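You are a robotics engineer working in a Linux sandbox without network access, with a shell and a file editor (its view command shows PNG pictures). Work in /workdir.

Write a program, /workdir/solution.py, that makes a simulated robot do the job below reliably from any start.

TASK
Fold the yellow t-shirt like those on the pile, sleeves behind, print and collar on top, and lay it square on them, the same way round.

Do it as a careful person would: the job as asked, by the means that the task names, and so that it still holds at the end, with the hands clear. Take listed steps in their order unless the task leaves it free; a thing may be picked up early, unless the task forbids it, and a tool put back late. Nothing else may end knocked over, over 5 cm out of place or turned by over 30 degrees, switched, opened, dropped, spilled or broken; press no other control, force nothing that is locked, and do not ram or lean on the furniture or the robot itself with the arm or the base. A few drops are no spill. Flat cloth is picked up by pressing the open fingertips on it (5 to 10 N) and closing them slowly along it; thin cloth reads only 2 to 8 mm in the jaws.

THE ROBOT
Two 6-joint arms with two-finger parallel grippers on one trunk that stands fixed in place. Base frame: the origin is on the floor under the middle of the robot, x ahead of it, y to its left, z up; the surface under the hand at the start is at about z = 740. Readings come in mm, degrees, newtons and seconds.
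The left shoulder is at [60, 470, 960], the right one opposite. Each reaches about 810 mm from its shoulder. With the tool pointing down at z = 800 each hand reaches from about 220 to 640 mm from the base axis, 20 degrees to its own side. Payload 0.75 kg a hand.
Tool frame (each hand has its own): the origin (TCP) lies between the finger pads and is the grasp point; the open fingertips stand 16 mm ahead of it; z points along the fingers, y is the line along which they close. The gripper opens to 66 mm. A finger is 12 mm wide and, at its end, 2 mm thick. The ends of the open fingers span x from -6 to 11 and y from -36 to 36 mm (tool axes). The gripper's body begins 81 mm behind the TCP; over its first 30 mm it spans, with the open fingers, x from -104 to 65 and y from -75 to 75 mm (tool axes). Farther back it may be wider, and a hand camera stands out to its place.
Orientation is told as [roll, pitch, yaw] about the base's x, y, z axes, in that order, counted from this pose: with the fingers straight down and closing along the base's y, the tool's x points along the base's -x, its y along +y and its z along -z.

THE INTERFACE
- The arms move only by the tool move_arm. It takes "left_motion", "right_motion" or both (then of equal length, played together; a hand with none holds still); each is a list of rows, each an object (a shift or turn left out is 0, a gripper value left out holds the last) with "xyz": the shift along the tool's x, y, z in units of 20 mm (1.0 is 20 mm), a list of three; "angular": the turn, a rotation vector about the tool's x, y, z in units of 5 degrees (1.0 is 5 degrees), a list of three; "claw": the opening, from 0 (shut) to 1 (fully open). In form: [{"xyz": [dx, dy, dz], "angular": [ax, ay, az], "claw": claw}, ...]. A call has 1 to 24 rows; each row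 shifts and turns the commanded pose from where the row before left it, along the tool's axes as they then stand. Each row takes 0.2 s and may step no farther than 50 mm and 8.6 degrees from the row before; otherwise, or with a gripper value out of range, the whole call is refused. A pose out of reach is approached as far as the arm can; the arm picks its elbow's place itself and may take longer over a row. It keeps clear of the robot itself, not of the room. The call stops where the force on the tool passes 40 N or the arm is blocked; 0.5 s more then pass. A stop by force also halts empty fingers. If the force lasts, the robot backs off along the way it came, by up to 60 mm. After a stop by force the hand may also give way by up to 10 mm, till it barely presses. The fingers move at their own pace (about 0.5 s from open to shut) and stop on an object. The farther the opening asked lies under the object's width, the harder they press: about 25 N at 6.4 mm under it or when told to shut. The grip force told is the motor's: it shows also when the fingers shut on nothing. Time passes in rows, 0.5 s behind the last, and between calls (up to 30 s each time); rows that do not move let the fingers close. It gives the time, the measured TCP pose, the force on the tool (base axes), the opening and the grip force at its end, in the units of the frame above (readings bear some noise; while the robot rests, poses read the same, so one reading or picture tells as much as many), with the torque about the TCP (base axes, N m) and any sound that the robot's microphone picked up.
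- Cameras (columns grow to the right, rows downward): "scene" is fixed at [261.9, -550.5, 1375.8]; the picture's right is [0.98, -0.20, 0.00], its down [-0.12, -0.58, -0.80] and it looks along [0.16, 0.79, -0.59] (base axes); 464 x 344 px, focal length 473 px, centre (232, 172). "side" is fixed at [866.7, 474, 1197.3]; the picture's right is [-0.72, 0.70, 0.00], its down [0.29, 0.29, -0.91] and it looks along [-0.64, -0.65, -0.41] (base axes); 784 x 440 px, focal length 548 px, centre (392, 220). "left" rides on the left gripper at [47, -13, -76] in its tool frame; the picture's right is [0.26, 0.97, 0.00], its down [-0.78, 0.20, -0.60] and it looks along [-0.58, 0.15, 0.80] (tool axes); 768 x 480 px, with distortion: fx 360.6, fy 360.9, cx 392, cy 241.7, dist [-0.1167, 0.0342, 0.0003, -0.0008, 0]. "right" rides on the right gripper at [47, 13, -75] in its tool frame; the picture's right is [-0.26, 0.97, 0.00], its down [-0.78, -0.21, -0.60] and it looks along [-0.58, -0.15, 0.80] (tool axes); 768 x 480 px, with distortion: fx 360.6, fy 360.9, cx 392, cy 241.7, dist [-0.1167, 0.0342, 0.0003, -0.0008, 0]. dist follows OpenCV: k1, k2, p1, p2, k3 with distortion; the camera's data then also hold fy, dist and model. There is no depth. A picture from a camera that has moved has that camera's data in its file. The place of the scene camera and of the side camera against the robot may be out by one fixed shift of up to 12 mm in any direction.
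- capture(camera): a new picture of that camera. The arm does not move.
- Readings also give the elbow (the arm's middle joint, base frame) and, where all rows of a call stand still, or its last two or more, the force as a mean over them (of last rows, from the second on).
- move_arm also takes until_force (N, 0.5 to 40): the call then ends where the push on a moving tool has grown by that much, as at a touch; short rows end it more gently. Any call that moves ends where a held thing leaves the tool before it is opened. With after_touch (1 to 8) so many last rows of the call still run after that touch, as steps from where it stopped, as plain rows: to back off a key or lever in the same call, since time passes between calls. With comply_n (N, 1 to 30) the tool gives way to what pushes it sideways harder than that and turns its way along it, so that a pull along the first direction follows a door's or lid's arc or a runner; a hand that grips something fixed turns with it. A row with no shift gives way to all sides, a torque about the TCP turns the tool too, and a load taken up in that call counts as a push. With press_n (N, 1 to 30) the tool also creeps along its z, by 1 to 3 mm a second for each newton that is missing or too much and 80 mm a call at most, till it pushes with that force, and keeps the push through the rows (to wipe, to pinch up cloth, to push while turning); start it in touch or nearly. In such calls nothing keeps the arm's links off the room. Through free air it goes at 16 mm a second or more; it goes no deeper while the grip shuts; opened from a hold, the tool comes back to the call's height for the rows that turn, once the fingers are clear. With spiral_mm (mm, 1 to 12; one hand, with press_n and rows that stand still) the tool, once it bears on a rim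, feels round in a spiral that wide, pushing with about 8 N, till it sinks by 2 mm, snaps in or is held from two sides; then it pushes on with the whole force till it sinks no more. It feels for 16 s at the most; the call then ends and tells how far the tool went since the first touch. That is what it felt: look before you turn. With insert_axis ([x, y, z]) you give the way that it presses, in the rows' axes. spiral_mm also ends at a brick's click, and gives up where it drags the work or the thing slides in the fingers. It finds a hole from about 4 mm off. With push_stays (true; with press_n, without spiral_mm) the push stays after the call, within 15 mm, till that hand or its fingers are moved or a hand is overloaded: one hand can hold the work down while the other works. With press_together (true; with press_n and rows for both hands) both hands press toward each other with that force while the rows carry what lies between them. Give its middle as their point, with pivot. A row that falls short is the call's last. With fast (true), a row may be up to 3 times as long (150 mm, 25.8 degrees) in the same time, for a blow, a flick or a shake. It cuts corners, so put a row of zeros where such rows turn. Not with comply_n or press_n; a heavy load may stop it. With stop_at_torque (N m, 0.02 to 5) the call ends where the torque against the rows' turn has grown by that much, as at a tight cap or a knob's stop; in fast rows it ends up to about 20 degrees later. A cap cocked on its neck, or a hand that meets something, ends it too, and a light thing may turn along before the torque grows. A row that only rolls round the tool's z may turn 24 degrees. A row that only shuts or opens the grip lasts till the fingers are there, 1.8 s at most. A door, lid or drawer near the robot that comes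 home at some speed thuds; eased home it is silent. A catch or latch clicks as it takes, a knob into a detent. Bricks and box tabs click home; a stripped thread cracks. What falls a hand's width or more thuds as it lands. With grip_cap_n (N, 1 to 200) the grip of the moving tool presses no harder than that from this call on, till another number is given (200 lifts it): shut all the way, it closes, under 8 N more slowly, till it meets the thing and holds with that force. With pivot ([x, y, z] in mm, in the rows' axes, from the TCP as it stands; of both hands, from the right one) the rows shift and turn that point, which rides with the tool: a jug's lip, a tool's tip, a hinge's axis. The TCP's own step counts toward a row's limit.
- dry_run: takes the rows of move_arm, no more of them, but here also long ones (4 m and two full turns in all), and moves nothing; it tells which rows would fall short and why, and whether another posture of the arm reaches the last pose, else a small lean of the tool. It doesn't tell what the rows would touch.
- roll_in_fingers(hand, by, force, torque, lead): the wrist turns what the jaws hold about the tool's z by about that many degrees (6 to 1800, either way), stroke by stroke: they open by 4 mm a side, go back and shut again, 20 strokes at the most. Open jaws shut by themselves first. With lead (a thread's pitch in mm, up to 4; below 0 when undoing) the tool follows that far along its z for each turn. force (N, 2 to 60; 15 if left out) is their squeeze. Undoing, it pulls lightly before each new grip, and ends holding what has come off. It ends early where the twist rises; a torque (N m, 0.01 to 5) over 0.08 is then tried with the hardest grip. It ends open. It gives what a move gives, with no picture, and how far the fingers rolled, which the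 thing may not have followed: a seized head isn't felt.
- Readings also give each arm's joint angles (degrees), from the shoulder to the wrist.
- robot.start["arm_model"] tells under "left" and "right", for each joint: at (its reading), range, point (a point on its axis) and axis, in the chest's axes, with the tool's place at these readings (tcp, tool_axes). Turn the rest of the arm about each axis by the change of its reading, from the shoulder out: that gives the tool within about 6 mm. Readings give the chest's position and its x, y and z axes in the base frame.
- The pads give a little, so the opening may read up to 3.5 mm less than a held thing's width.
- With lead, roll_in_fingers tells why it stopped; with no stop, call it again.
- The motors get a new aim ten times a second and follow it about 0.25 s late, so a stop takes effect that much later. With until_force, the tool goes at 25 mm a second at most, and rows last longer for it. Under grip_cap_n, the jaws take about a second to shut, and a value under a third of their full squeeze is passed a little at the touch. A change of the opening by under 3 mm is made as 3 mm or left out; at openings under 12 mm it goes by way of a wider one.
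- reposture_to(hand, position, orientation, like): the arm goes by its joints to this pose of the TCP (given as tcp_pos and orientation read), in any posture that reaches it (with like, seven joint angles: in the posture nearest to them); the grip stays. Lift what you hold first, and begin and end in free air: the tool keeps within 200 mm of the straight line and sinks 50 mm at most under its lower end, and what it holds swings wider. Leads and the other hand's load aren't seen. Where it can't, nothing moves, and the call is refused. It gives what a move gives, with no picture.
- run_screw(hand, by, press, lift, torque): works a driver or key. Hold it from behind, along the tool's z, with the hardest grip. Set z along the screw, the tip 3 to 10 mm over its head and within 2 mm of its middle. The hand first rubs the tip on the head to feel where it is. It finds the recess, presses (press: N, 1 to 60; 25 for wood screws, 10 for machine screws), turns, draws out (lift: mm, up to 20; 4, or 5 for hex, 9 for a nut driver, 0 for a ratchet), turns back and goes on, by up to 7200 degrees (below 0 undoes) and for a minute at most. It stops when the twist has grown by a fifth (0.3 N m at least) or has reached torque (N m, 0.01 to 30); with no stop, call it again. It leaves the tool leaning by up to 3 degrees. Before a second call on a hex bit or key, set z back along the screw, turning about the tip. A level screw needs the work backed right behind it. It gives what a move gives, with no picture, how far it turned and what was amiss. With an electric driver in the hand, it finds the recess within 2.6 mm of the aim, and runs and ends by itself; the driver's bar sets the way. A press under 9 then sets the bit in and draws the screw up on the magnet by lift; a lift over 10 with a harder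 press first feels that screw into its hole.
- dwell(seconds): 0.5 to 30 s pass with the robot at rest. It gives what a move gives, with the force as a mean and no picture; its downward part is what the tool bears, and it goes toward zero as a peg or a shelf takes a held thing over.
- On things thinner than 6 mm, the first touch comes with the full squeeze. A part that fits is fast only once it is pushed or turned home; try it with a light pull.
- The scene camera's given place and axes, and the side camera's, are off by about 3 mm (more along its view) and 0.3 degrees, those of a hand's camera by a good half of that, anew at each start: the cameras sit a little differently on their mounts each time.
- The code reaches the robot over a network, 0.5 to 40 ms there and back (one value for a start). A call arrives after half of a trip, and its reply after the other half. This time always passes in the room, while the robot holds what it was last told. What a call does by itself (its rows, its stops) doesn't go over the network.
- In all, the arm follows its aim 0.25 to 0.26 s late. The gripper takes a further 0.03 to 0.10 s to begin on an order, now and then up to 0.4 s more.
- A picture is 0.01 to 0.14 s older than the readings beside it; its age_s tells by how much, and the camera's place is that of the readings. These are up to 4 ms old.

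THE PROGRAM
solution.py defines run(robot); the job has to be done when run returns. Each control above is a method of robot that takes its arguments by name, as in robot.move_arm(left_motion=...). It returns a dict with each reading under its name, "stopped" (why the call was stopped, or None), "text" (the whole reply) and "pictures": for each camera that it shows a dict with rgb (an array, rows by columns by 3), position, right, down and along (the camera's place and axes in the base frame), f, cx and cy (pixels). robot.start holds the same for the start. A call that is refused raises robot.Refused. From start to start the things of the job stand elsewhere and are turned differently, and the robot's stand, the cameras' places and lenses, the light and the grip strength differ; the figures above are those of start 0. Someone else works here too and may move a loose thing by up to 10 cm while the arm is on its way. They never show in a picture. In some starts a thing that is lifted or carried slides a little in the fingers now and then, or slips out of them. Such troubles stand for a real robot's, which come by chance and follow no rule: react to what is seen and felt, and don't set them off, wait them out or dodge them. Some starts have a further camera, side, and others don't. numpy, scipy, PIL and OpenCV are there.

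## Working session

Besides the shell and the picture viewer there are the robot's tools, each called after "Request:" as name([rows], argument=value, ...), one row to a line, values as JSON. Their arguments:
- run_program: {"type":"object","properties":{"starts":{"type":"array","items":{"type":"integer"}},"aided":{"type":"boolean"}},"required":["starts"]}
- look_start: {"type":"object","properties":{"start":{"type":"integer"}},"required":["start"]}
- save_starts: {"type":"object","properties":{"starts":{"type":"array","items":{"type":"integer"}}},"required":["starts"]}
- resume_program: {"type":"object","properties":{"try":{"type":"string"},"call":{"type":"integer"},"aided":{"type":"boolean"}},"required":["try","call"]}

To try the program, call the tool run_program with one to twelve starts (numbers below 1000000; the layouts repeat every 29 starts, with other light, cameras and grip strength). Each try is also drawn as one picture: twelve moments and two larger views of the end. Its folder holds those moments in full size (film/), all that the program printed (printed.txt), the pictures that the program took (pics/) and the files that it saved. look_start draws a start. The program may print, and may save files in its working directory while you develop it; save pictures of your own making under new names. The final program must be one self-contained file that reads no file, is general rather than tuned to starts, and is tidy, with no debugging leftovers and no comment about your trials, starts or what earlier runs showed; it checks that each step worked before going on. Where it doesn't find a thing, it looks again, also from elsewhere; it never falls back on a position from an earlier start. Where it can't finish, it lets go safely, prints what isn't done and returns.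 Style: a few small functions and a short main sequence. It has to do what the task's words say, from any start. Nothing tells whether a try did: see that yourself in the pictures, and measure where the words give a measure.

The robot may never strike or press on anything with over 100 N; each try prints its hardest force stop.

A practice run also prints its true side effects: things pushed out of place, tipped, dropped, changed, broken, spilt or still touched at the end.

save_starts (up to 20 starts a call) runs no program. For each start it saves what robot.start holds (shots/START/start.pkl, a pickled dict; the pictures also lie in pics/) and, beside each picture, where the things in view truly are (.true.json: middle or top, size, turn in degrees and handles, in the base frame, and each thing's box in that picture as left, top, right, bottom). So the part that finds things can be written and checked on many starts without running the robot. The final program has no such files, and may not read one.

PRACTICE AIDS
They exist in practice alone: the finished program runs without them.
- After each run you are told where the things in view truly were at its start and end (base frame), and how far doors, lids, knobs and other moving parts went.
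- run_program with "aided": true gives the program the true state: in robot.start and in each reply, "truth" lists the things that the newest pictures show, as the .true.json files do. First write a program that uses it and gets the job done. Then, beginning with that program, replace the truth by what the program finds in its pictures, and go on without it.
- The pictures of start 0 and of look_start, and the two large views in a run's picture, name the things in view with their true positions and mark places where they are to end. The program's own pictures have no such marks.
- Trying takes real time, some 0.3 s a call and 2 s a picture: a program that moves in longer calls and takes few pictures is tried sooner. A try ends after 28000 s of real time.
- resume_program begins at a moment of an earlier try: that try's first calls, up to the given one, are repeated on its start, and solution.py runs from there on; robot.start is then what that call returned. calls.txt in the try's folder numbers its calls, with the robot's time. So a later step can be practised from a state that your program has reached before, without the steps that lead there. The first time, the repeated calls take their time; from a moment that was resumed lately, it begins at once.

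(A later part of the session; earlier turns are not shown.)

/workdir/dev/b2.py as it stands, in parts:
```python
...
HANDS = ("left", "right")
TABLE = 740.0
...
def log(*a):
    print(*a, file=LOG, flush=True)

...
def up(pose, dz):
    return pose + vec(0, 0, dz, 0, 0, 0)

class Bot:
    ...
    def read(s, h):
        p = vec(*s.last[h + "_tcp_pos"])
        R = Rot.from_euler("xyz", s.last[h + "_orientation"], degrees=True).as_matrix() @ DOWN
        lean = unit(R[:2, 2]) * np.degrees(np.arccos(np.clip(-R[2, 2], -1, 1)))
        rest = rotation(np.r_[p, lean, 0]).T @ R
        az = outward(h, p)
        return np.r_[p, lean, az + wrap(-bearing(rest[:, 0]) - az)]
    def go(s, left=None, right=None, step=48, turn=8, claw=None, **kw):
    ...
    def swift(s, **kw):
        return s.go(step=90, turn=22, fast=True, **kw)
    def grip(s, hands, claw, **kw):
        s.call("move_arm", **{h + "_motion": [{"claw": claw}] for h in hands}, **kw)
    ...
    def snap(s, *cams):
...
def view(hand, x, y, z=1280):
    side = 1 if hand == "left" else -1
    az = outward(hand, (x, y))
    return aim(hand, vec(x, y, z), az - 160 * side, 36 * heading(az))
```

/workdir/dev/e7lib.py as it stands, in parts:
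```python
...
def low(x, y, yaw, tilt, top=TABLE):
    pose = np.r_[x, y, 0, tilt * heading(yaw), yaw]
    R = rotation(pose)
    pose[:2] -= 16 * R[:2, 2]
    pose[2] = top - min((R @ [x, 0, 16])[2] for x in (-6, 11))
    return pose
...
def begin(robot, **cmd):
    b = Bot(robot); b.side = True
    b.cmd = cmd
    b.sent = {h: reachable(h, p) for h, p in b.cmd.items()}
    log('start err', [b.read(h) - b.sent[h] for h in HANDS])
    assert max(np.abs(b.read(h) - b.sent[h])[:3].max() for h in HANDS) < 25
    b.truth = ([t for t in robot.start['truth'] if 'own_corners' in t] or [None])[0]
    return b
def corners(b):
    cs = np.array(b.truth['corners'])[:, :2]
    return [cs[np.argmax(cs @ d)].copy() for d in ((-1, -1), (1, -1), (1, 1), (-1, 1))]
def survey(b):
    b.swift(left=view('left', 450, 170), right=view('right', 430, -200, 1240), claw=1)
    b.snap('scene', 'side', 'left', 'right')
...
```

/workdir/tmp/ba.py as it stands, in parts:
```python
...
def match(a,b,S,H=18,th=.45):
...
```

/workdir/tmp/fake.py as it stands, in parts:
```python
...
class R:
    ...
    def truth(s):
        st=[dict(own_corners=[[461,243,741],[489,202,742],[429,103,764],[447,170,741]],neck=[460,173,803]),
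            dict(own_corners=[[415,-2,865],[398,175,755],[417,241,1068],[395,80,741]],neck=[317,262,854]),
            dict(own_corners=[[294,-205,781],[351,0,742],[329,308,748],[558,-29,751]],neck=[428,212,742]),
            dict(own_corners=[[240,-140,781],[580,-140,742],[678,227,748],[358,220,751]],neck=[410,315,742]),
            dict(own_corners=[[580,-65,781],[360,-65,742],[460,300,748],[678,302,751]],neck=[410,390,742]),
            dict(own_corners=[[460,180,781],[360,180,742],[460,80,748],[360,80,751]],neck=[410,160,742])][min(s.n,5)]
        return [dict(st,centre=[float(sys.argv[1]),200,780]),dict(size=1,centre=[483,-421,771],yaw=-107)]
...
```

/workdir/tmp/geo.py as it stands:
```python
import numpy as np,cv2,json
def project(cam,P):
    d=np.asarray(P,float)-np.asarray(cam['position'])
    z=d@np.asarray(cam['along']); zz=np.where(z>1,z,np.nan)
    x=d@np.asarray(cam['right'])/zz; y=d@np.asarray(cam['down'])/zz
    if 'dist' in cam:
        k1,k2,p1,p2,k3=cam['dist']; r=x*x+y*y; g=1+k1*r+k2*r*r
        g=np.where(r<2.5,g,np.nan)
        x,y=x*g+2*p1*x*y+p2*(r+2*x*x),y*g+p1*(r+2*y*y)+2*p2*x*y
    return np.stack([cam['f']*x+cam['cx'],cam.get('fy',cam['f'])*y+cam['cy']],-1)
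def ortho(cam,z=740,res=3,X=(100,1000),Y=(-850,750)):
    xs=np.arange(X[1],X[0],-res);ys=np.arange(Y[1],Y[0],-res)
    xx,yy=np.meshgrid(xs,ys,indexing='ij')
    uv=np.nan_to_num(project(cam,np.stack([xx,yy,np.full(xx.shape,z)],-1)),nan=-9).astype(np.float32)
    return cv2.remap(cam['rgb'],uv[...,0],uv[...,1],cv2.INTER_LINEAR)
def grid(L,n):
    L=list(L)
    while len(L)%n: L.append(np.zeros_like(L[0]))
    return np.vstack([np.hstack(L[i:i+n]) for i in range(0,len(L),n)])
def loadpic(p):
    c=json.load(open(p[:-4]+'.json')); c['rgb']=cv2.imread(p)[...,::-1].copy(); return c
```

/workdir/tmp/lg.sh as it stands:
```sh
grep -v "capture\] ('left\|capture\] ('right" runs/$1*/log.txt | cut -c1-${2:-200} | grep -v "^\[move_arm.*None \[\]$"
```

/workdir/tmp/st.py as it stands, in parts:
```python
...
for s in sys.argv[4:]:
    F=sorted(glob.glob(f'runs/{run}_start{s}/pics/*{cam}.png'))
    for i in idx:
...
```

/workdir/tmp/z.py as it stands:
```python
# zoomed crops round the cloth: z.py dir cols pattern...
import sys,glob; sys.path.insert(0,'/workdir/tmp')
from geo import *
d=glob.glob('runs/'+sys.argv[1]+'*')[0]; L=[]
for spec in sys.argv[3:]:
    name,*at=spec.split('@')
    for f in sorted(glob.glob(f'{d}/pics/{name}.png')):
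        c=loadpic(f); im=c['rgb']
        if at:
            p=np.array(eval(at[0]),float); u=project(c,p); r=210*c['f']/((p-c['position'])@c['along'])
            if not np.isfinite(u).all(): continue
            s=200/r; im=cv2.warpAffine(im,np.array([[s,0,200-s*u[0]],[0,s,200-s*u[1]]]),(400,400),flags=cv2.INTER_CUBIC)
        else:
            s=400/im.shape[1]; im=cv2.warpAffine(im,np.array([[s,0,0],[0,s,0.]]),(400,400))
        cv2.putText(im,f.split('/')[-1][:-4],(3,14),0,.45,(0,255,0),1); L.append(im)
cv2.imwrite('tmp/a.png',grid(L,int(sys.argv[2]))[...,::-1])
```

View /workdir/tmp/a.png

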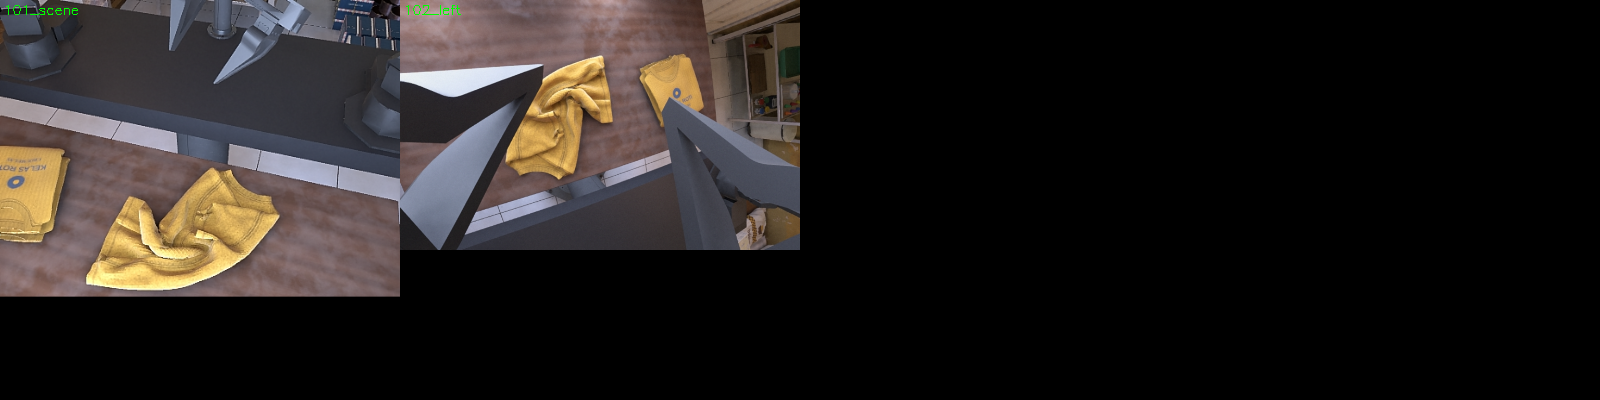

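```bash
cd /workdir; cat > tmp/s2.py <<'E'
import sys,glob; sys.path.insert(0,'/workdir/tmp')
from geo import *
run,cam,idx=sys.argv[1],sys.argv[2],[int(i) for i in sys.argv[3].split(',')]
X=eval(sys.argv[4]); Y=eval(sys.argv[5]); res=float(sys.argv[6]); cols=int(sys.argv[7])
L=[]
for s in sys.argv[8:]:
    F=sorted(glob.glob(f'runs/{run}_start{s}/pics/*{cam}.png'))
    for i in idx:
        if i>=len(F): L.append(np.zeros_like(L[0])); continue
        im=ortho(loadpic(F[i]),z=746,res=res,X=X,Y=Y).copy()
        cv2.putText(im,f'{s}:{F[i].split("/")[-1][:-4]}',(3,12),0,.4,(0,255,255)); L.append(im)
cv2.imwrite('tmp/a.png',grid(L,cols)[...,::-1])
E
python3 tmp/s2.py 009 left 3,4,5 '(220,740)' '(-160,520)' 1.4 3 24 11 14 6
```

```text
(no output)
```

View /workdir/tmp/a.png

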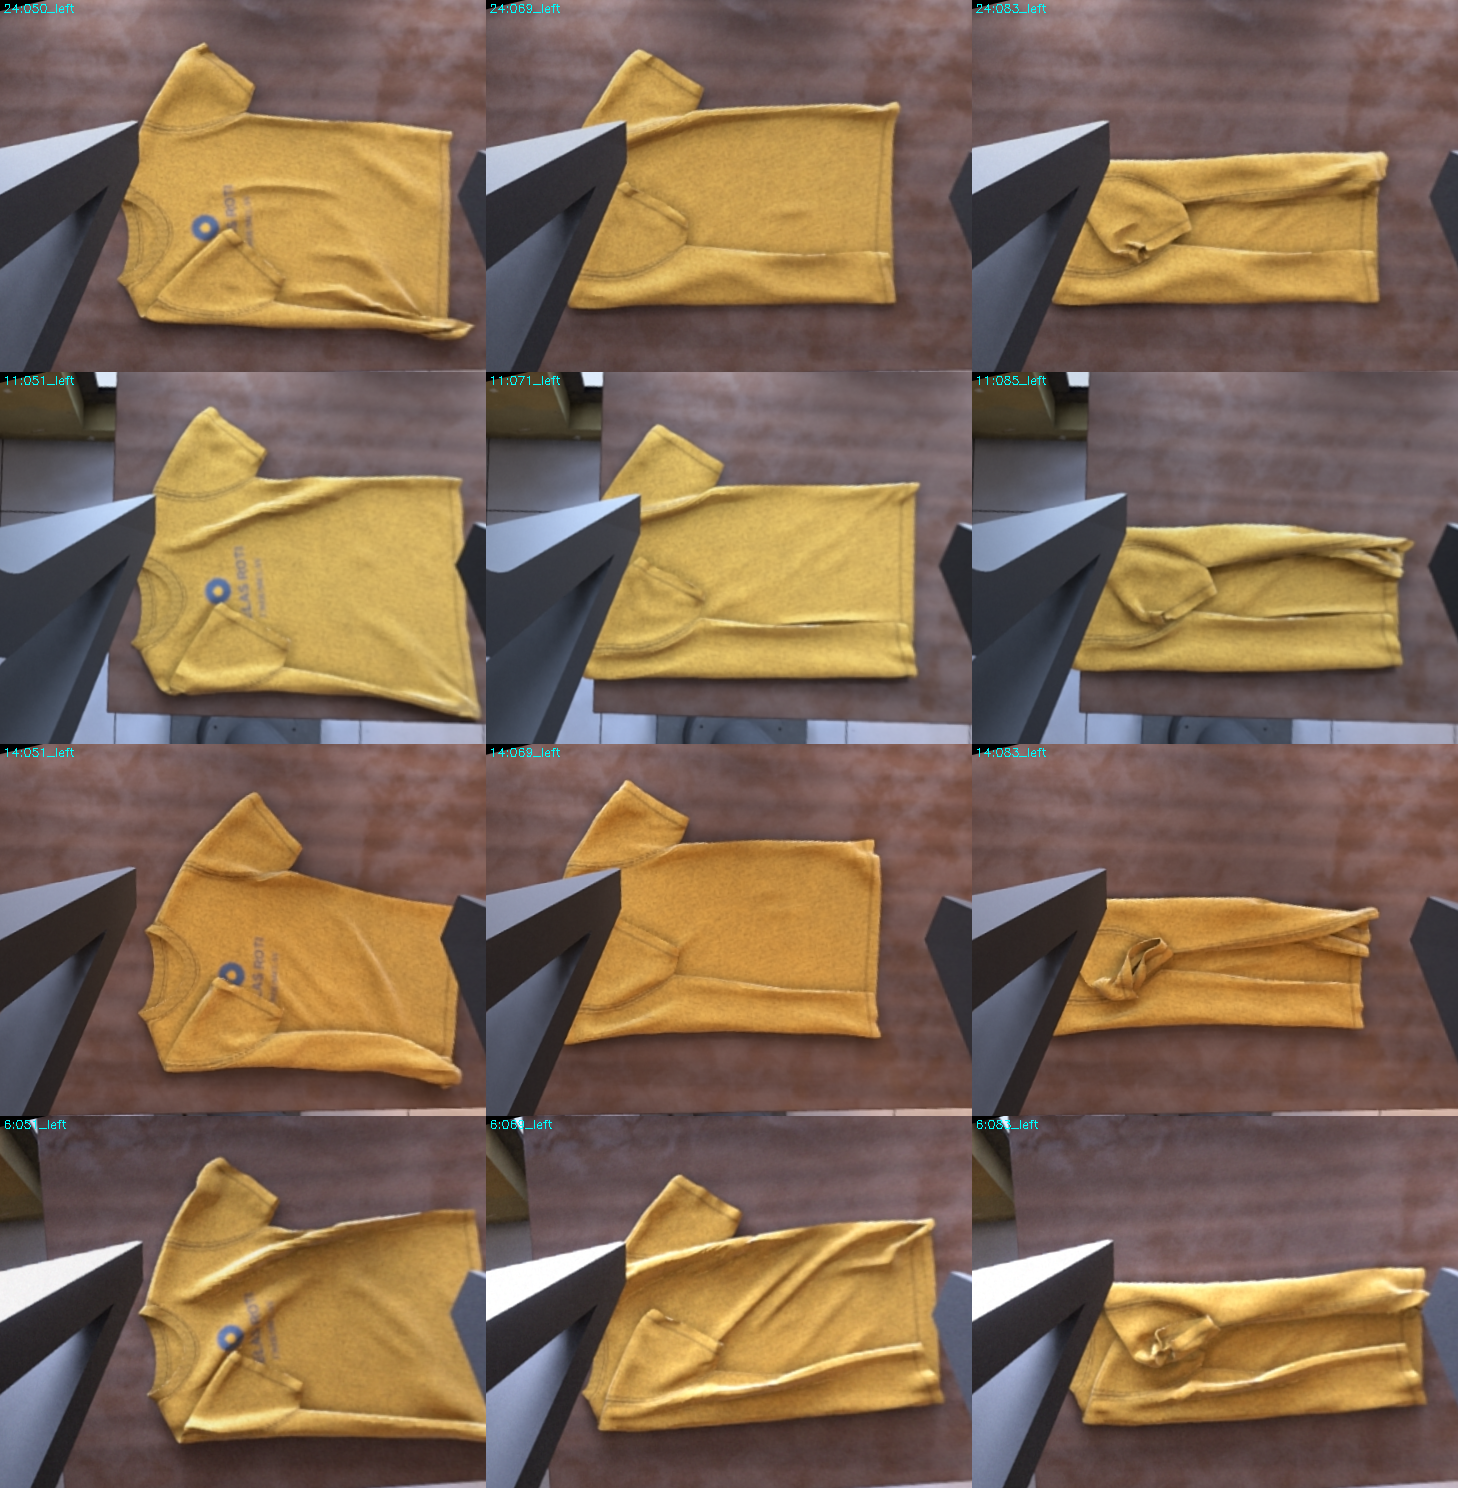

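```bash
cd /workdir; for s in 24 11 14 6 28 10 18 21 3 5 7 9; do echo -n "$s $(grep variant runs/009_start$s/log.txt): "; python3 - <<E
import re
L=open('runs/009_start$s/log.txt').read().split('\n')
out=[];k=0
for i,l in enumerate(L):
    m=re.match(r'\s+(left|right) 1 cmd .* w ([\d.]+) ([\d.]+)',l)
    if m and float(m[2])<15: out.append(m[1][0]+m[2])
print(' '.join(out))
E
done; python3 tmp/s2.py 009 left 2,3,4 '(200,780)' '(-260,520)' 2.4 6 28 10 18 21 3 5 7 9
```

```text
24 variant 5: l4.5 r3.2 l3.2 l2.2 r2.5 l2.5 r1.8 l0.0 r0.0 r3.0
11 variant 1: l4.7 r2.5 l5.0 l8.5 r5.9 l4.4 r2.3 l0.0 r0.0 r2.0
14 variant 7: l4.5 r5.9 l3.5 l3.4 r2.4 l2.2 r1.8 l3.8 r0.0
6 variant 9: l4.8 r3.3 l3.3 l3.3 r3.1 l2.0 r2.4 l0.0 r0.0 r3.3
28 variant 11: l4.9 r3.8 l3.0 l3.0 r2.3 l1.9 r2.7 l0.0 r3.4
10 variant 8: l4.4 r5.7 l3.6 l3.9 r3.9 l2.3 r0.0 l0.0 r0.0 r3.6
18 variant 0: l4.2 r5.1 l2.9 l3.2 r2.6 l2.6 r0.0 l0.0 r0.0 r3.8
21 variant 3: l4.3 r2.6 l3.0 l3.0 r1.0 l3.0 r0.0 l0.0 r0.0 l0.0 r0.0
3 variant 4: l4.5 r5.3 l3.4 l0.0 r0.0 l3.9 r4.5 l0.0 r0.0 r0.0
5 variant 10: l4.0 r4.6 l4.0 l2.3 r0.0 l0.0 r0.0 l0.0 r0.0 r0.0
7 variant 6: l4.2 r3.1 l3.5 l3.1 r2.1 l2.4 r3.1 l0.0 r0.3 r3.8
9 variant 2: l4.2 r4.0 l3.1 l3.0 r0.0 l0.0 r0.0 l0.0 r0.0 r0.0
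```

View /workdir/tmp/a.png

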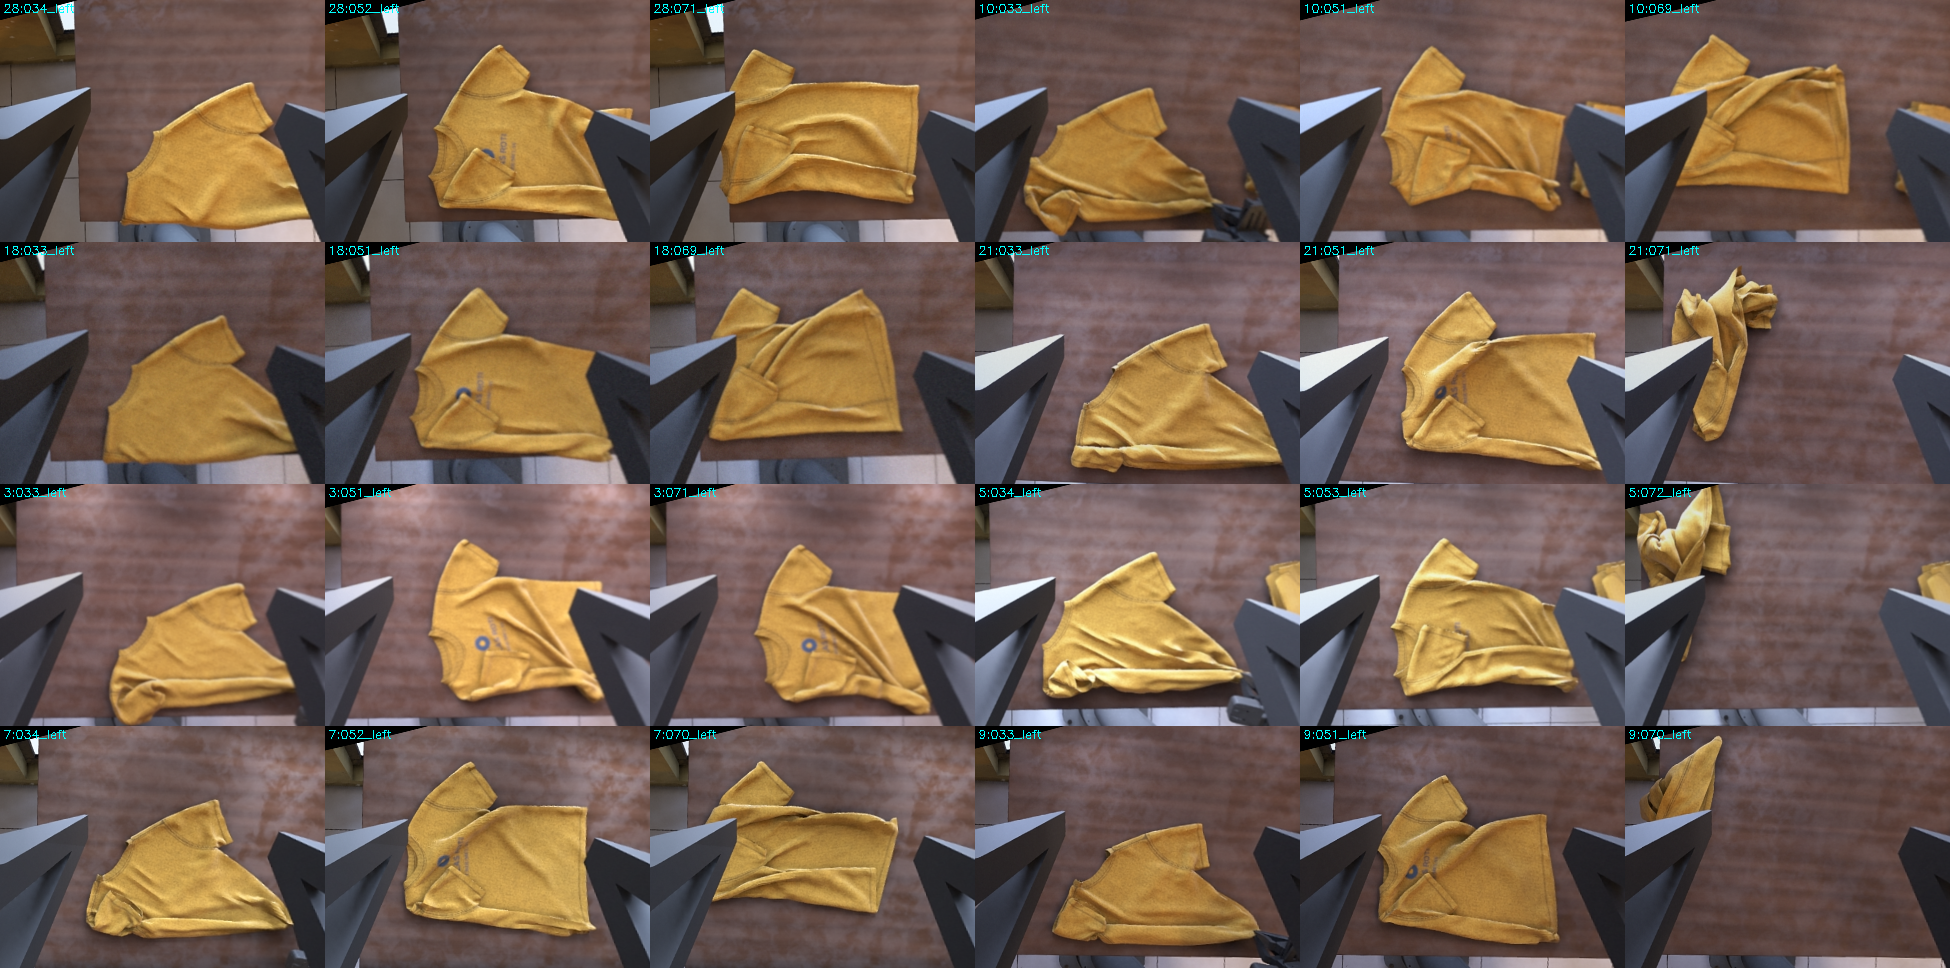

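```bash
cd /workdir; sh tmp/lg.sh 013 170 | head -30; cat > dev/e8.py <<'E'

def run(robot):
    b = begin(robot, left=view('left', 450, 300), right=view('right', 430, -130, 1240))
    see = lambda: b.snap('scene')
    N, F, _, _ = corners(b)
    P = dict(left=low(F[0] - 2, F[1] + 0, -90, 44), right=low(N[0] + 4, N[1] + 10, 90, 35))
    b.swift(**{h: up(p, 90) for h, p in P.items()}, claw=40 / 66)
    b.go(**{h: up(p, 25) for h, p in P.items()}, step=30)
    b.snap('left', 'right')
    b.go(**{h: up(p, -6) for h, p in P.items()}, step=18)
    b.snap('left', 'right')
    b.grip(P, 0, grip_cap_n=25)
    b.snap('left', 'right')
    def at(y, z, tl, tr): return dict(left=np.r_[P['left'][0] - 3, y, TABLE + z + (z > 200) * 20, 0, -tl, -90], right=np.r_[P['right'][0] + 3, y, TABLE + z, 0, tr, 90])
    W = [at(-45, 150, 42, 25), at(-45, 295, 42, 10)]
    b.go(**{h: [w[h] for w in W] for h in HANDS}, step=35)
    see()
    yc = min(190, b.truth['neck'][1] + 10 - 55)
    log('yc', yc)
    W = [at(yc - 180, 210, 42, 15), at(yc - 90, 150, 50, 35), at(yc, 90, 55, 40)]
    b.go(**{h: [w[h] for w in W] for h in HANDS}, step=35)
    see()
    b.grip(HANDS, .6)
    see()
    b.go(**at(yc + 15, 160, 55, 40), step=25)
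    survey(b)
E
cat dev/b2.py dev/e7lib.py dev/e8.py > solution.py
```

```text
start err [array([-4. , -1.2, -3.3, -0.8,  0.5,  0. ]), array([-5.5,  0.5,  5.7, -0.3,  0.5,  0. ])]
    left 7 cmd [513. -49. 849.   0. -44. -90.] err [ -5.  -2. -10.  -1.   1.  -0.] F [-12.2, 10.6, 1.1] w 43.8 0.0
    right 7 cmd [335. -53. 849.   0.  35.  90.] err [-3.  1. 11.  0.  1.  1.] F [0.7, -0.2, 3.5] w 43.8 0.0
    left 6 cmd [513. -49. 753.   7. -48. -90.] err [ 1. -2.  9. -0. -1.  1.] F [4.4, -3.6, 7.4] w 44.0 0.6
    right 6 cmd [335. -53. 753.   0.  35.  90.] err [-3.  1. 12. -0.  1.  1.] F [-1.7, -3.1, 4.5] w 43.8 0.1
    left 1 cmd [513. -49. 753.   7. -48. -90.] err [-3. -4.  7. -0. -0. -1.] F [0.0, -1.6, 5.8] w 3.5 27.5
    right 1 cmd [335. -53. 753.   0.  35.  90.] err [-2.  1. 11. -0.  1.  1.] F [-3.1, -3.7, 3.5] w 2.0 33.3
    left 9 cmd [ 518.  -45. 1055.   14.  -50.  -90.] err [ -2.  -1. -27.  -2.   3.   0.] F [-1.3, 1.3, -3.8] w 3.5 27.3
    right 9 cmd [ 330.  -45. 1035.    0.   10.   90.] err [-4. -4.  6.  0.  0.  0.] F [-5.7, -8.5, -4.4] w 1.8 32.9
[capture] ('scene', 'side') {'centre': [426.0, 61.0, 827.0], 'corners': [[318.0, 216.0, 745.0], [326.0, -63.0, 1023.0], [526.0, -64.0, 1007.0], [506.0, 227.0, 741.0]], 't
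yc 190
    left 13 cmd [518. 190. 780.   0. -45. -90.] err [-4. -4.  3. -0.  1. -0.] F [1.8, -0.6, 2.5] w 3.5 27.6
    right 13 cmd [330. 190. 780.   0.  45.  90.] err [-4. -4.  6. -0. -0.  0.] F [-6.4, -12.7, 3.1] w 1.8 33.1
[capture] ('scene', 'side') {'centre': [425.0, 119.0, 753.0], 'corners': [[318.0, 225.0, 743.0], [316.0, 18.0, 746.0], [530.0, 22.0, 771.0], [506.0, 235.0, 741.0]], 'top_
    left 1 cmd [518. 190. 780.   0. -45. -90.] err [-6. -3.  0. -1.  1. -0.] F [-5.1, 0.6, 2.8] w 26.5 0.0
    right 1 cmd [330. 190. 780.   0.  45.  90.] err [-3. -4.  5. -0. -0.  0.] F [-6.7, -12.8, 2.3] w 26.8 0.0
    left 4 cmd [518. 215. 875.   0. -45. -90.] err [ -9.   0. -15.  -2.   1.   0.] F [0.1, 0.2, -3.0] w 26.5 0.1
    right 4 cmd [330. 165. 875.   0.  45.  90.] err [-13.  -2. -13.  -1.  -2.   1.] F [-0.5, -1.0, -4.1] w 26.8 0.0
    left 6 cmd [ 450.  170. 1280.   32.  -25. -198.] err [-3.  1. -4. -1.  0.  0.] F [-6.9, 4.9, -8.9] w 65.5 0.0
    right 6 cmd [ 430. -200. 1240.   29.   21.  196.] err [-4.  3. -4. -1.  0. -0.] F [-1.3, -1.4, -3.2] w 65.8 0.0
[capture] ('scene', 'side', 'left', 'right') {'centre': [425.0, 118.0, 753.0], 'corners': [[316.0, 225.0, 744.0], [317.0, 17.0, 745.0], [531.0, 19.0, 767.0], [506.0, 235.
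    left 6 cmd [514.  40. 849.   0. -36. -90.] err [-10.   4.  -5.  -1.   1.  -1.] F [-9.0, 6.4, 0.5] w 44.5 0.2
    right 6 cmd [334.  30. 849.   0.  25.  90.] err [-8.  0.  5. -0. -0.  1.] F [-4.3, -8.8, 1.9] w 44.0 0.1
    left 6 cmd [514.  40. 753.   0. -36. -90.] err [-4. -1. 10. -0. -0.  0.] F [-8.8, 7.3, 11.9] w 44.0 1.3
    right 6 cmd [334.  30. 753.   0.  25.  90.] err [-4.  6. 16.  0.  1.  1.] F [-0.9, -0.5, 5.8] w 44.0 0.0
    left 1 cmd [514.  40. 753.   0. -36. -90.] err [-6. -4. 10. -0. -0. -1.] F [-2.4, 1.3, 8.9] w 6.5 23.9
    right 1 cmd [334.  30. 753.   0.  25.  90.] err [ 0.  3. 13.  1.  1.  1.] F [1.4, 1.6, 3.2] w 2.0 32.6
    left 23 cmd [ 530.   95. 1037.   21.   -6.    0.] err [-5. -3. -9. -1.  0. -1.] F [6.3, -6.1, 3.1] w 5.5 31.6
    right 23 cmd [ 530.  -95. 1025.   20.    5.  180.] err [-7.  4.  3. -1.  0.  0.] F [-2.5, -1.6, -1.4] w 2.0 33.0
[capture] ('scene', 'side') {'centre': [513.0, 18.0, 922.0], 'corners': [[445.0, 141.0, 908.0], [536.0, -139.0, 793.0], [555.0, -132.0, 801.0], [505.0, 155.0, 849.0]], 't
```

Request:
resume_program(try="009_start24", call=76, aided=true)

```text
start 24: the program ran to its end; ended at 102 s after 22 calls; force stops 0; side effects: none; picture: runs/024_start24/film.png
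truly, at the start (base frame, mm): yellow t-shirt middle [466.0, 291.0, 777.0], its own corners (two of the hem, then the upper outer ends) [[439.0, 329.0, 741.0], [477.0, 296.0, 742.0], [448.0, 187.0, 741.0], [444.0, 255.0, 741.0]], the middle of its top edge [460.0, 258.0, 801.0], 16% lying open; folded yellow t-shirt middle [432.0, -327.0, 771.0], turned -75.0 degrees; folded yellow t-shirt middle [442.0, -314.0, 750.0], turned -77.0 degrees
truly, at the end (base frame, mm): yellow t-shirt middle [488.0, 110.0, 753.0], its own corners (two of the hem, then the upper outer ends) [[497.0, 167.0, 762.0], [574.0, -87.0, 754.0], [524.0, 196.0, 754.0], [440.0, 154.0, 760.0]], the middle of its top edge [450.0, 272.0, 742.0], 35% lying open
```

```bash
cd /workdir; sh tmp/lg.sh 024 250; python3 tmp/z.py 024 4 '09*_left' '09*_right' '1*_scene@424,120,780' '11*_left@424,120,760'
```

```text
start err [array([-4. , -1.2, -3.3, -0.8,  0.5,  0. ]), array([-5.5,  0.5,  5.7, -0.3,  0.5,  0. ])]
    left 7 cmd [526. -54. 849.   3. -46. -90.] err [ -5.  -2. -10.  -1.   2.  -1.] F [-11.6, 10.2, 1.1] w 39.8 0.0
    right 7 cmd [322. -57. 849.   0.  35.  90.] err [-2.  1. 11.  0.  1.  1.] F [1.1, 0.2, 3.5] w 39.8 0.0
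    left 3 cmd [526. -54. 784.   7. -48. -90.] err [-3.  2. -5. -1.  1. -0.] F [2.2, -2.6, 0.3] w 39.8 0.0
    right 3 cmd [322. -57. 784.   0.  35.  90.] err [-1.  2. 11.  0.  1.  0.] F [-0.2, -1.2, 1.6] w 39.8 0.1
    left 2 cmd [526. -54. 753.  14. -51. -90.] err [ 1. -1. 10.  0. -0.  0.] F [4.5, -2.0, 8.1] w 39.8 0.0
    right 2 cmd [322. -57. 753.   0.  35.  90.] err [-4.  0. 11. -0.  1.  0.] F [-2.6, -4.8, 6.9] w 39.8 0.1
    left 1 cmd [526. -54. 753.  14. -51. -90.] err [-3. -3.  6. -0. -0. -0.] F [2.3, -2.3, 5.9] w 1.8 25.0
    right 1 cmd [322. -57. 753.   0.  35.  90.] err [-3.  0.  9. -0.  0.  0.] F [-2.9, -4.0, 2.5] w 0.0 14.8
    left 10 cmd [ 523.  -45. 1055.   15.  -50.  -90.] err [ -0.   2. -28.  -2.   2.   1.] F [0.8, 0.1, -3.3] w 1.8 25.7
    right 10 cmd [ 325.  -45. 1035.    0.   10.   90.] err [-4. -4.  6. -0.  0.  1.] F [-5.1, -9.1, -2.7] w 0.0 14.5
[capture] ('scene',) {'centre': [483.0, 87.0, 791.0], 'corners': [[353.0, 250.0, 745.0], [520.0, -138.0, 742.0], [539.0, -126.0, 760.0], [539.0, 281.0, 741.0]], 'top_z': 1018.0, 'own_corners': [[520.0, -73.0, 994.0], [525.0, -133.0, 749.0], [524.0, 1
yc 190
    left 11 cmd [523. 190. 830.   0. -55. -90.] err [-1. -1.  2. -0.  1. -0.] F [0.9, -0.2, 3.1] w 1.8 25.7
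    right 11 cmd [325. 190. 830.   0.  40.  90.] err [-4. -2.  5. -0. -1.  0.] F [-4.8, -10.0, 1.7] w 0.0 14.5
[capture] ('scene',) {'centre': [488.0, 111.0, 755.0], 'corners': [[353.0, 249.0, 745.0], [478.0, -50.0, 747.0], [569.0, -95.0, 757.0], [540.0, 281.0, 741.0]], 'top_z': 821.0, 'own_corners': [[521.0, 154.0, 811.0], [566.0, -84.0, 761.0], [524.0, 197.
    left 1 cmd [523. 190. 830.   0. -55. -90.] err [-2. -1.  1. -1.  1. -0.] F [1.8, -0.8, 1.2] w 39.8 0.1
    right 1 cmd [325. 190. 830.   0.  40.  90.] err [-3. -1.  6.  0.  0.  0.] F [0.6, 0.0, 1.0] w 40.0 0.0
[capture] ('scene',) {'centre': [488.0, 110.0, 753.0], 'corners': [[353.0, 249.0, 745.0], [478.0, -50.0, 747.0], [574.0, -97.0, 750.0], [540.0, 281.0, 741.0]], 'top_z': 799.0, 'own_corners': [[497.0, 167.0, 762.0], [574.0, -87.0, 755.0], [524.0, 196.
    left 3 cmd [523. 205. 900.   0. -55. -90.] err [ -5.  -2. -12.  -1.   1.  -0.] F [5.3, -2.5, -2.5] w 39.8 0.2
    right 3 cmd [325. 205. 900.   4.  46.  90.] err [ -5.  -5. -17.  -1.  -2.   0.] F [0.6, 2.4, -3.1] w 40.0 0.0
    left 7 cmd [ 450.  170. 1280.   32.  -25. -198.] err [-2.  2. -2. -1.  0.  0.] F [-6.2, 5.6, -9.5] w 65.8 0.0
    right 7 cmd [ 430. -200. 1240.   29.   21.  196.] err [-5.  2. -7. -1.  0. -0.] F [-1.6, -2.1, -4.0] w 66.0 0.1
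[capture] ('scene', 'side', 'left', 'right') {'centre': [488.0, 110.0, 753.0], 'corners': [[353.0, 249.0, 745.0], [478.0, -50.0, 747.0], [574.0, -97.0, 750.0], [540.0, 281.0, 741.0]], 'top_z': 799.0, 'own_corners': [[497.0, 167.0, 762.0], [574.0, -87
```

View /workdir/tmp/a.png

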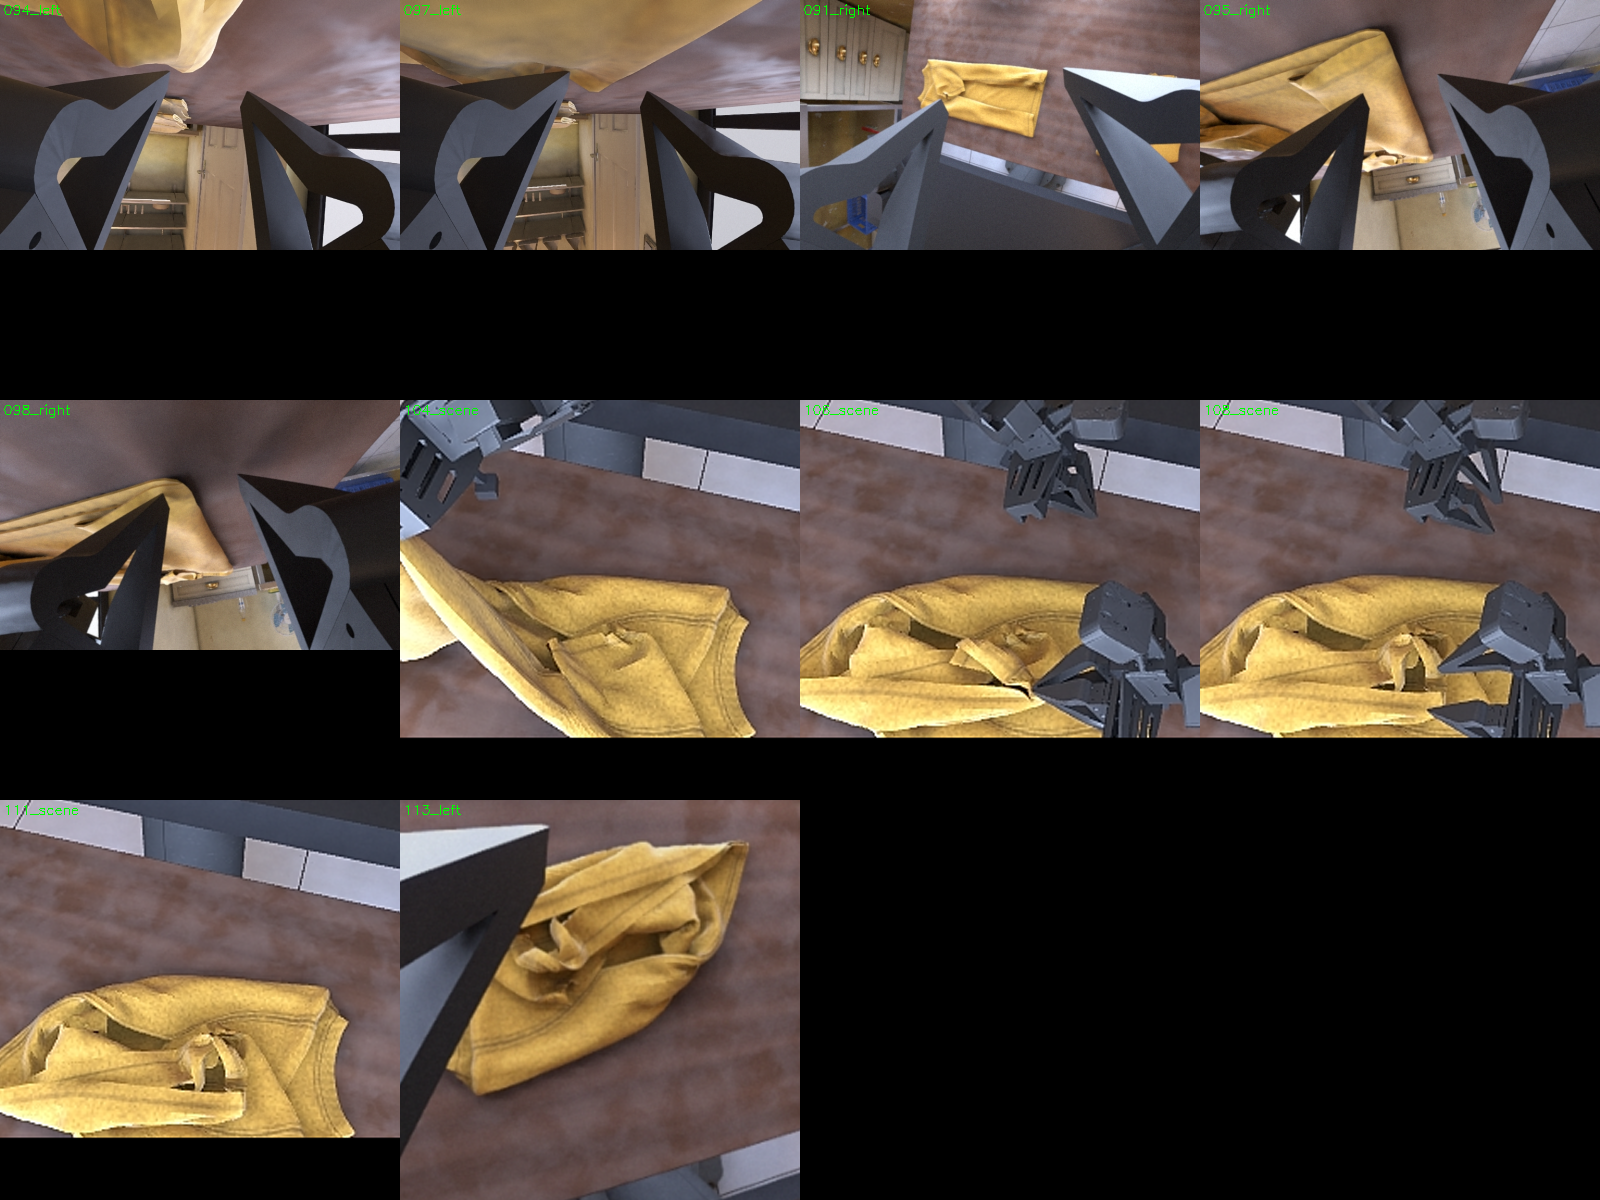

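```bash
cd /workdir; python3 - <<'E'
s=open('dev/e8.py').read()
s=s.replace("low(F[0] - 2, F[1] + 0, -90, 44), right=low(N[0] + 4, N[1] + 10, 90, 35)","low(F[0] - 14, F[1] + 3, -90, 44), right=low(N[0] + 16, N[1] + 10, 90, 35)").replace("40 / 66","44 / 66")
s=s.replace("up(p, -6)","up(p, -6 if h == 'left' else -10)").replace("    b.snap('left', 'right')\n","")
s=s.replace("P['left'][0] - 3","P['left'][0] + 4").replace("P['right'][0] + 3","P['right'][0] - 4")
open('dev/e8.py','w').write(s)
E
cat dev/b2.py dev/e7lib.py dev/e8.py > solution.py
```

```text
(no output)
```

Request:
resume_program(try="009_start24", call=76, aided=true)

```text
start 24: the program ran to its end; ended at 102 s after 16 calls; force stops 0; side effects: none; picture: runs/025_start24/film.png
truly, at the start (base frame, mm): yellow t-shirt middle [466.0, 291.0, 777.0], its own corners (two of the hem, then the upper outer ends) [[439.0, 329.0, 741.0], [477.0, 296.0, 742.0], [448.0, 187.0, 741.0], [444.0, 255.0, 741.0]], the middle of its top edge [460.0, 258.0, 801.0], 16% lying open; folded yellow t-shirt middle [432.0, -327.0, 771.0], turned -75.0 degrees; folded yellow t-shirt middle [442.0, -314.0, 750.0], turned -77.0 degrees
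truly, at the end (base frame, mm): yellow t-shirt middle [420.0, 119.0, 753.0], its own corners (two of the hem, then the upper outer ends) [[514.0, 245.0, 742.0], [372.0, 236.0, 761.0], [479.0, 145.0, 752.0], [389.0, 116.0, 759.0]], the middle of its top edge [415.0, 230.0, 742.0], 28% lying open
```

```bash
cd /workdir; sh tmp/lg.sh 025 250 | grep -v capture; tail -1 runs/025*/calls.txt; python3 tmp/z.py 025 3 '*_scene@424,120,780' '10*_left@424,120,760'
```

```text
start err [array([-4. , -1.2, -3.3, -0.8,  0.5,  0. ]), array([-5.5,  0.5,  5.7, -0.3,  0.5,  0. ])]
    left 7 cmd [514. -51. 849.   0. -44. -90.] err [ -4.  -1. -11.  -0.   2.  -0.] F [-12.3, 10.8, 0.8] w 43.8 0.0
    right 7 cmd [334. -57. 849.   0.  35.  90.] err [-1.  0. 12.  0.  1.  1.] F [1.3, 0.1, 3.6] w 43.8 0.0
    left 3 cmd [514. -51. 784.   3. -45. -90.] err [-4.  1. -3. -1.  1. -0.] F [1.6, -2.6, 1.1] w 43.8 0.0
    right 3 cmd [334. -57. 784.   0.  35.  90.] err [-1.  2. 12.  0.  1.  0.] F [1.4, 0.2, 2.3] w 43.8 0.1
    left 2 cmd [514. -51. 753.   8. -48. -90.] err [ 0. -1.  9. -0. -0.  0.] F [4.8, -3.8, 7.9] w 44.0 0.3
    right 2 cmd [334. -57. 749.   0.  35.  90.] err [-1.  2. 14.  0.  1.  0.] F [-3.4, -4.7, 8.6] w 43.8 0.0
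    left 1 cmd [514. -51. 753.   8. -48. -90.] err [-4. -4.  6. -0. -0. -0.] F [1.4, -3.1, 7.1] w 2.8 33.9
    right 1 cmd [334. -57. 749.   0.  35.  90.] err [ 1.  4. 14.  1.  1.  0.] F [2.1, -1.6, 4.6] w 3.0 28.5
    left 10 cmd [ 518.  -45. 1055.   14.  -50.  -90.] err [ -1.   1. -26.  -2.   2.   0.] F [8.9, -6.4, -0.6] w 2.8 32.9
    right 10 cmd [ 330.  -45. 1035.    0.   10.   90.] err [-3. -5.  6. -0. -0.  0.] F [-5.2, -9.0, -4.1] w 3.0 28.5
yc 185.0
    left 11 cmd [518. 185. 830.   0. -55. -90.] err [-2. -1.  1. -1.  1. -0.] F [1.0, -1.2, 2.3] w 2.8 33.2
    right 11 cmd [330. 185. 830.   0.  40.  90.] err [-1. -4.  4. -0. -1.  0.] F [-6.1, -13.6, 1.7] w 3.0 28.8
    left 1 cmd [518. 185. 830.   0. -55. -90.] err [-3. -0.  0. -1.  1. -1.] F [-0.5, 0.1, 1.5] w 39.8 0.0
    right 1 cmd [330. 185. 830.   0.  40.  90.] err [-2. -2.  5. -0. -0.  0.] F [-5.0, -9.9, 0.0] w 40.0 0.0
    left 3 cmd [518. 200. 900.   0. -55. -90.] err [ -6.  -1. -13.  -2.   1.   0.] F [4.8, -2.0, -4.0] w 39.8 0.1
    right 3 cmd [330. 200. 900.   3.  45.  90.] err [ -3.  -3. -13.  -1.  -2.   0.] F [7.7, 15.6, -1.8] w 40.0 0.0
    left 6 cmd [ 450.  170. 1280.   32.  -25. -198.] err [-3.  1. -3. -1.  0.  0.] F [-6.9, 5.0, -8.6] w 65.8 0.1
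    right 6 cmd [ 430. -200. 1240.   29.   21.  196.] err [-4.  3. -5. -1.  0. -0.] F [-0.4, -1.3, -3.0] w 66.0 0.0
92 101.8 s capture
```

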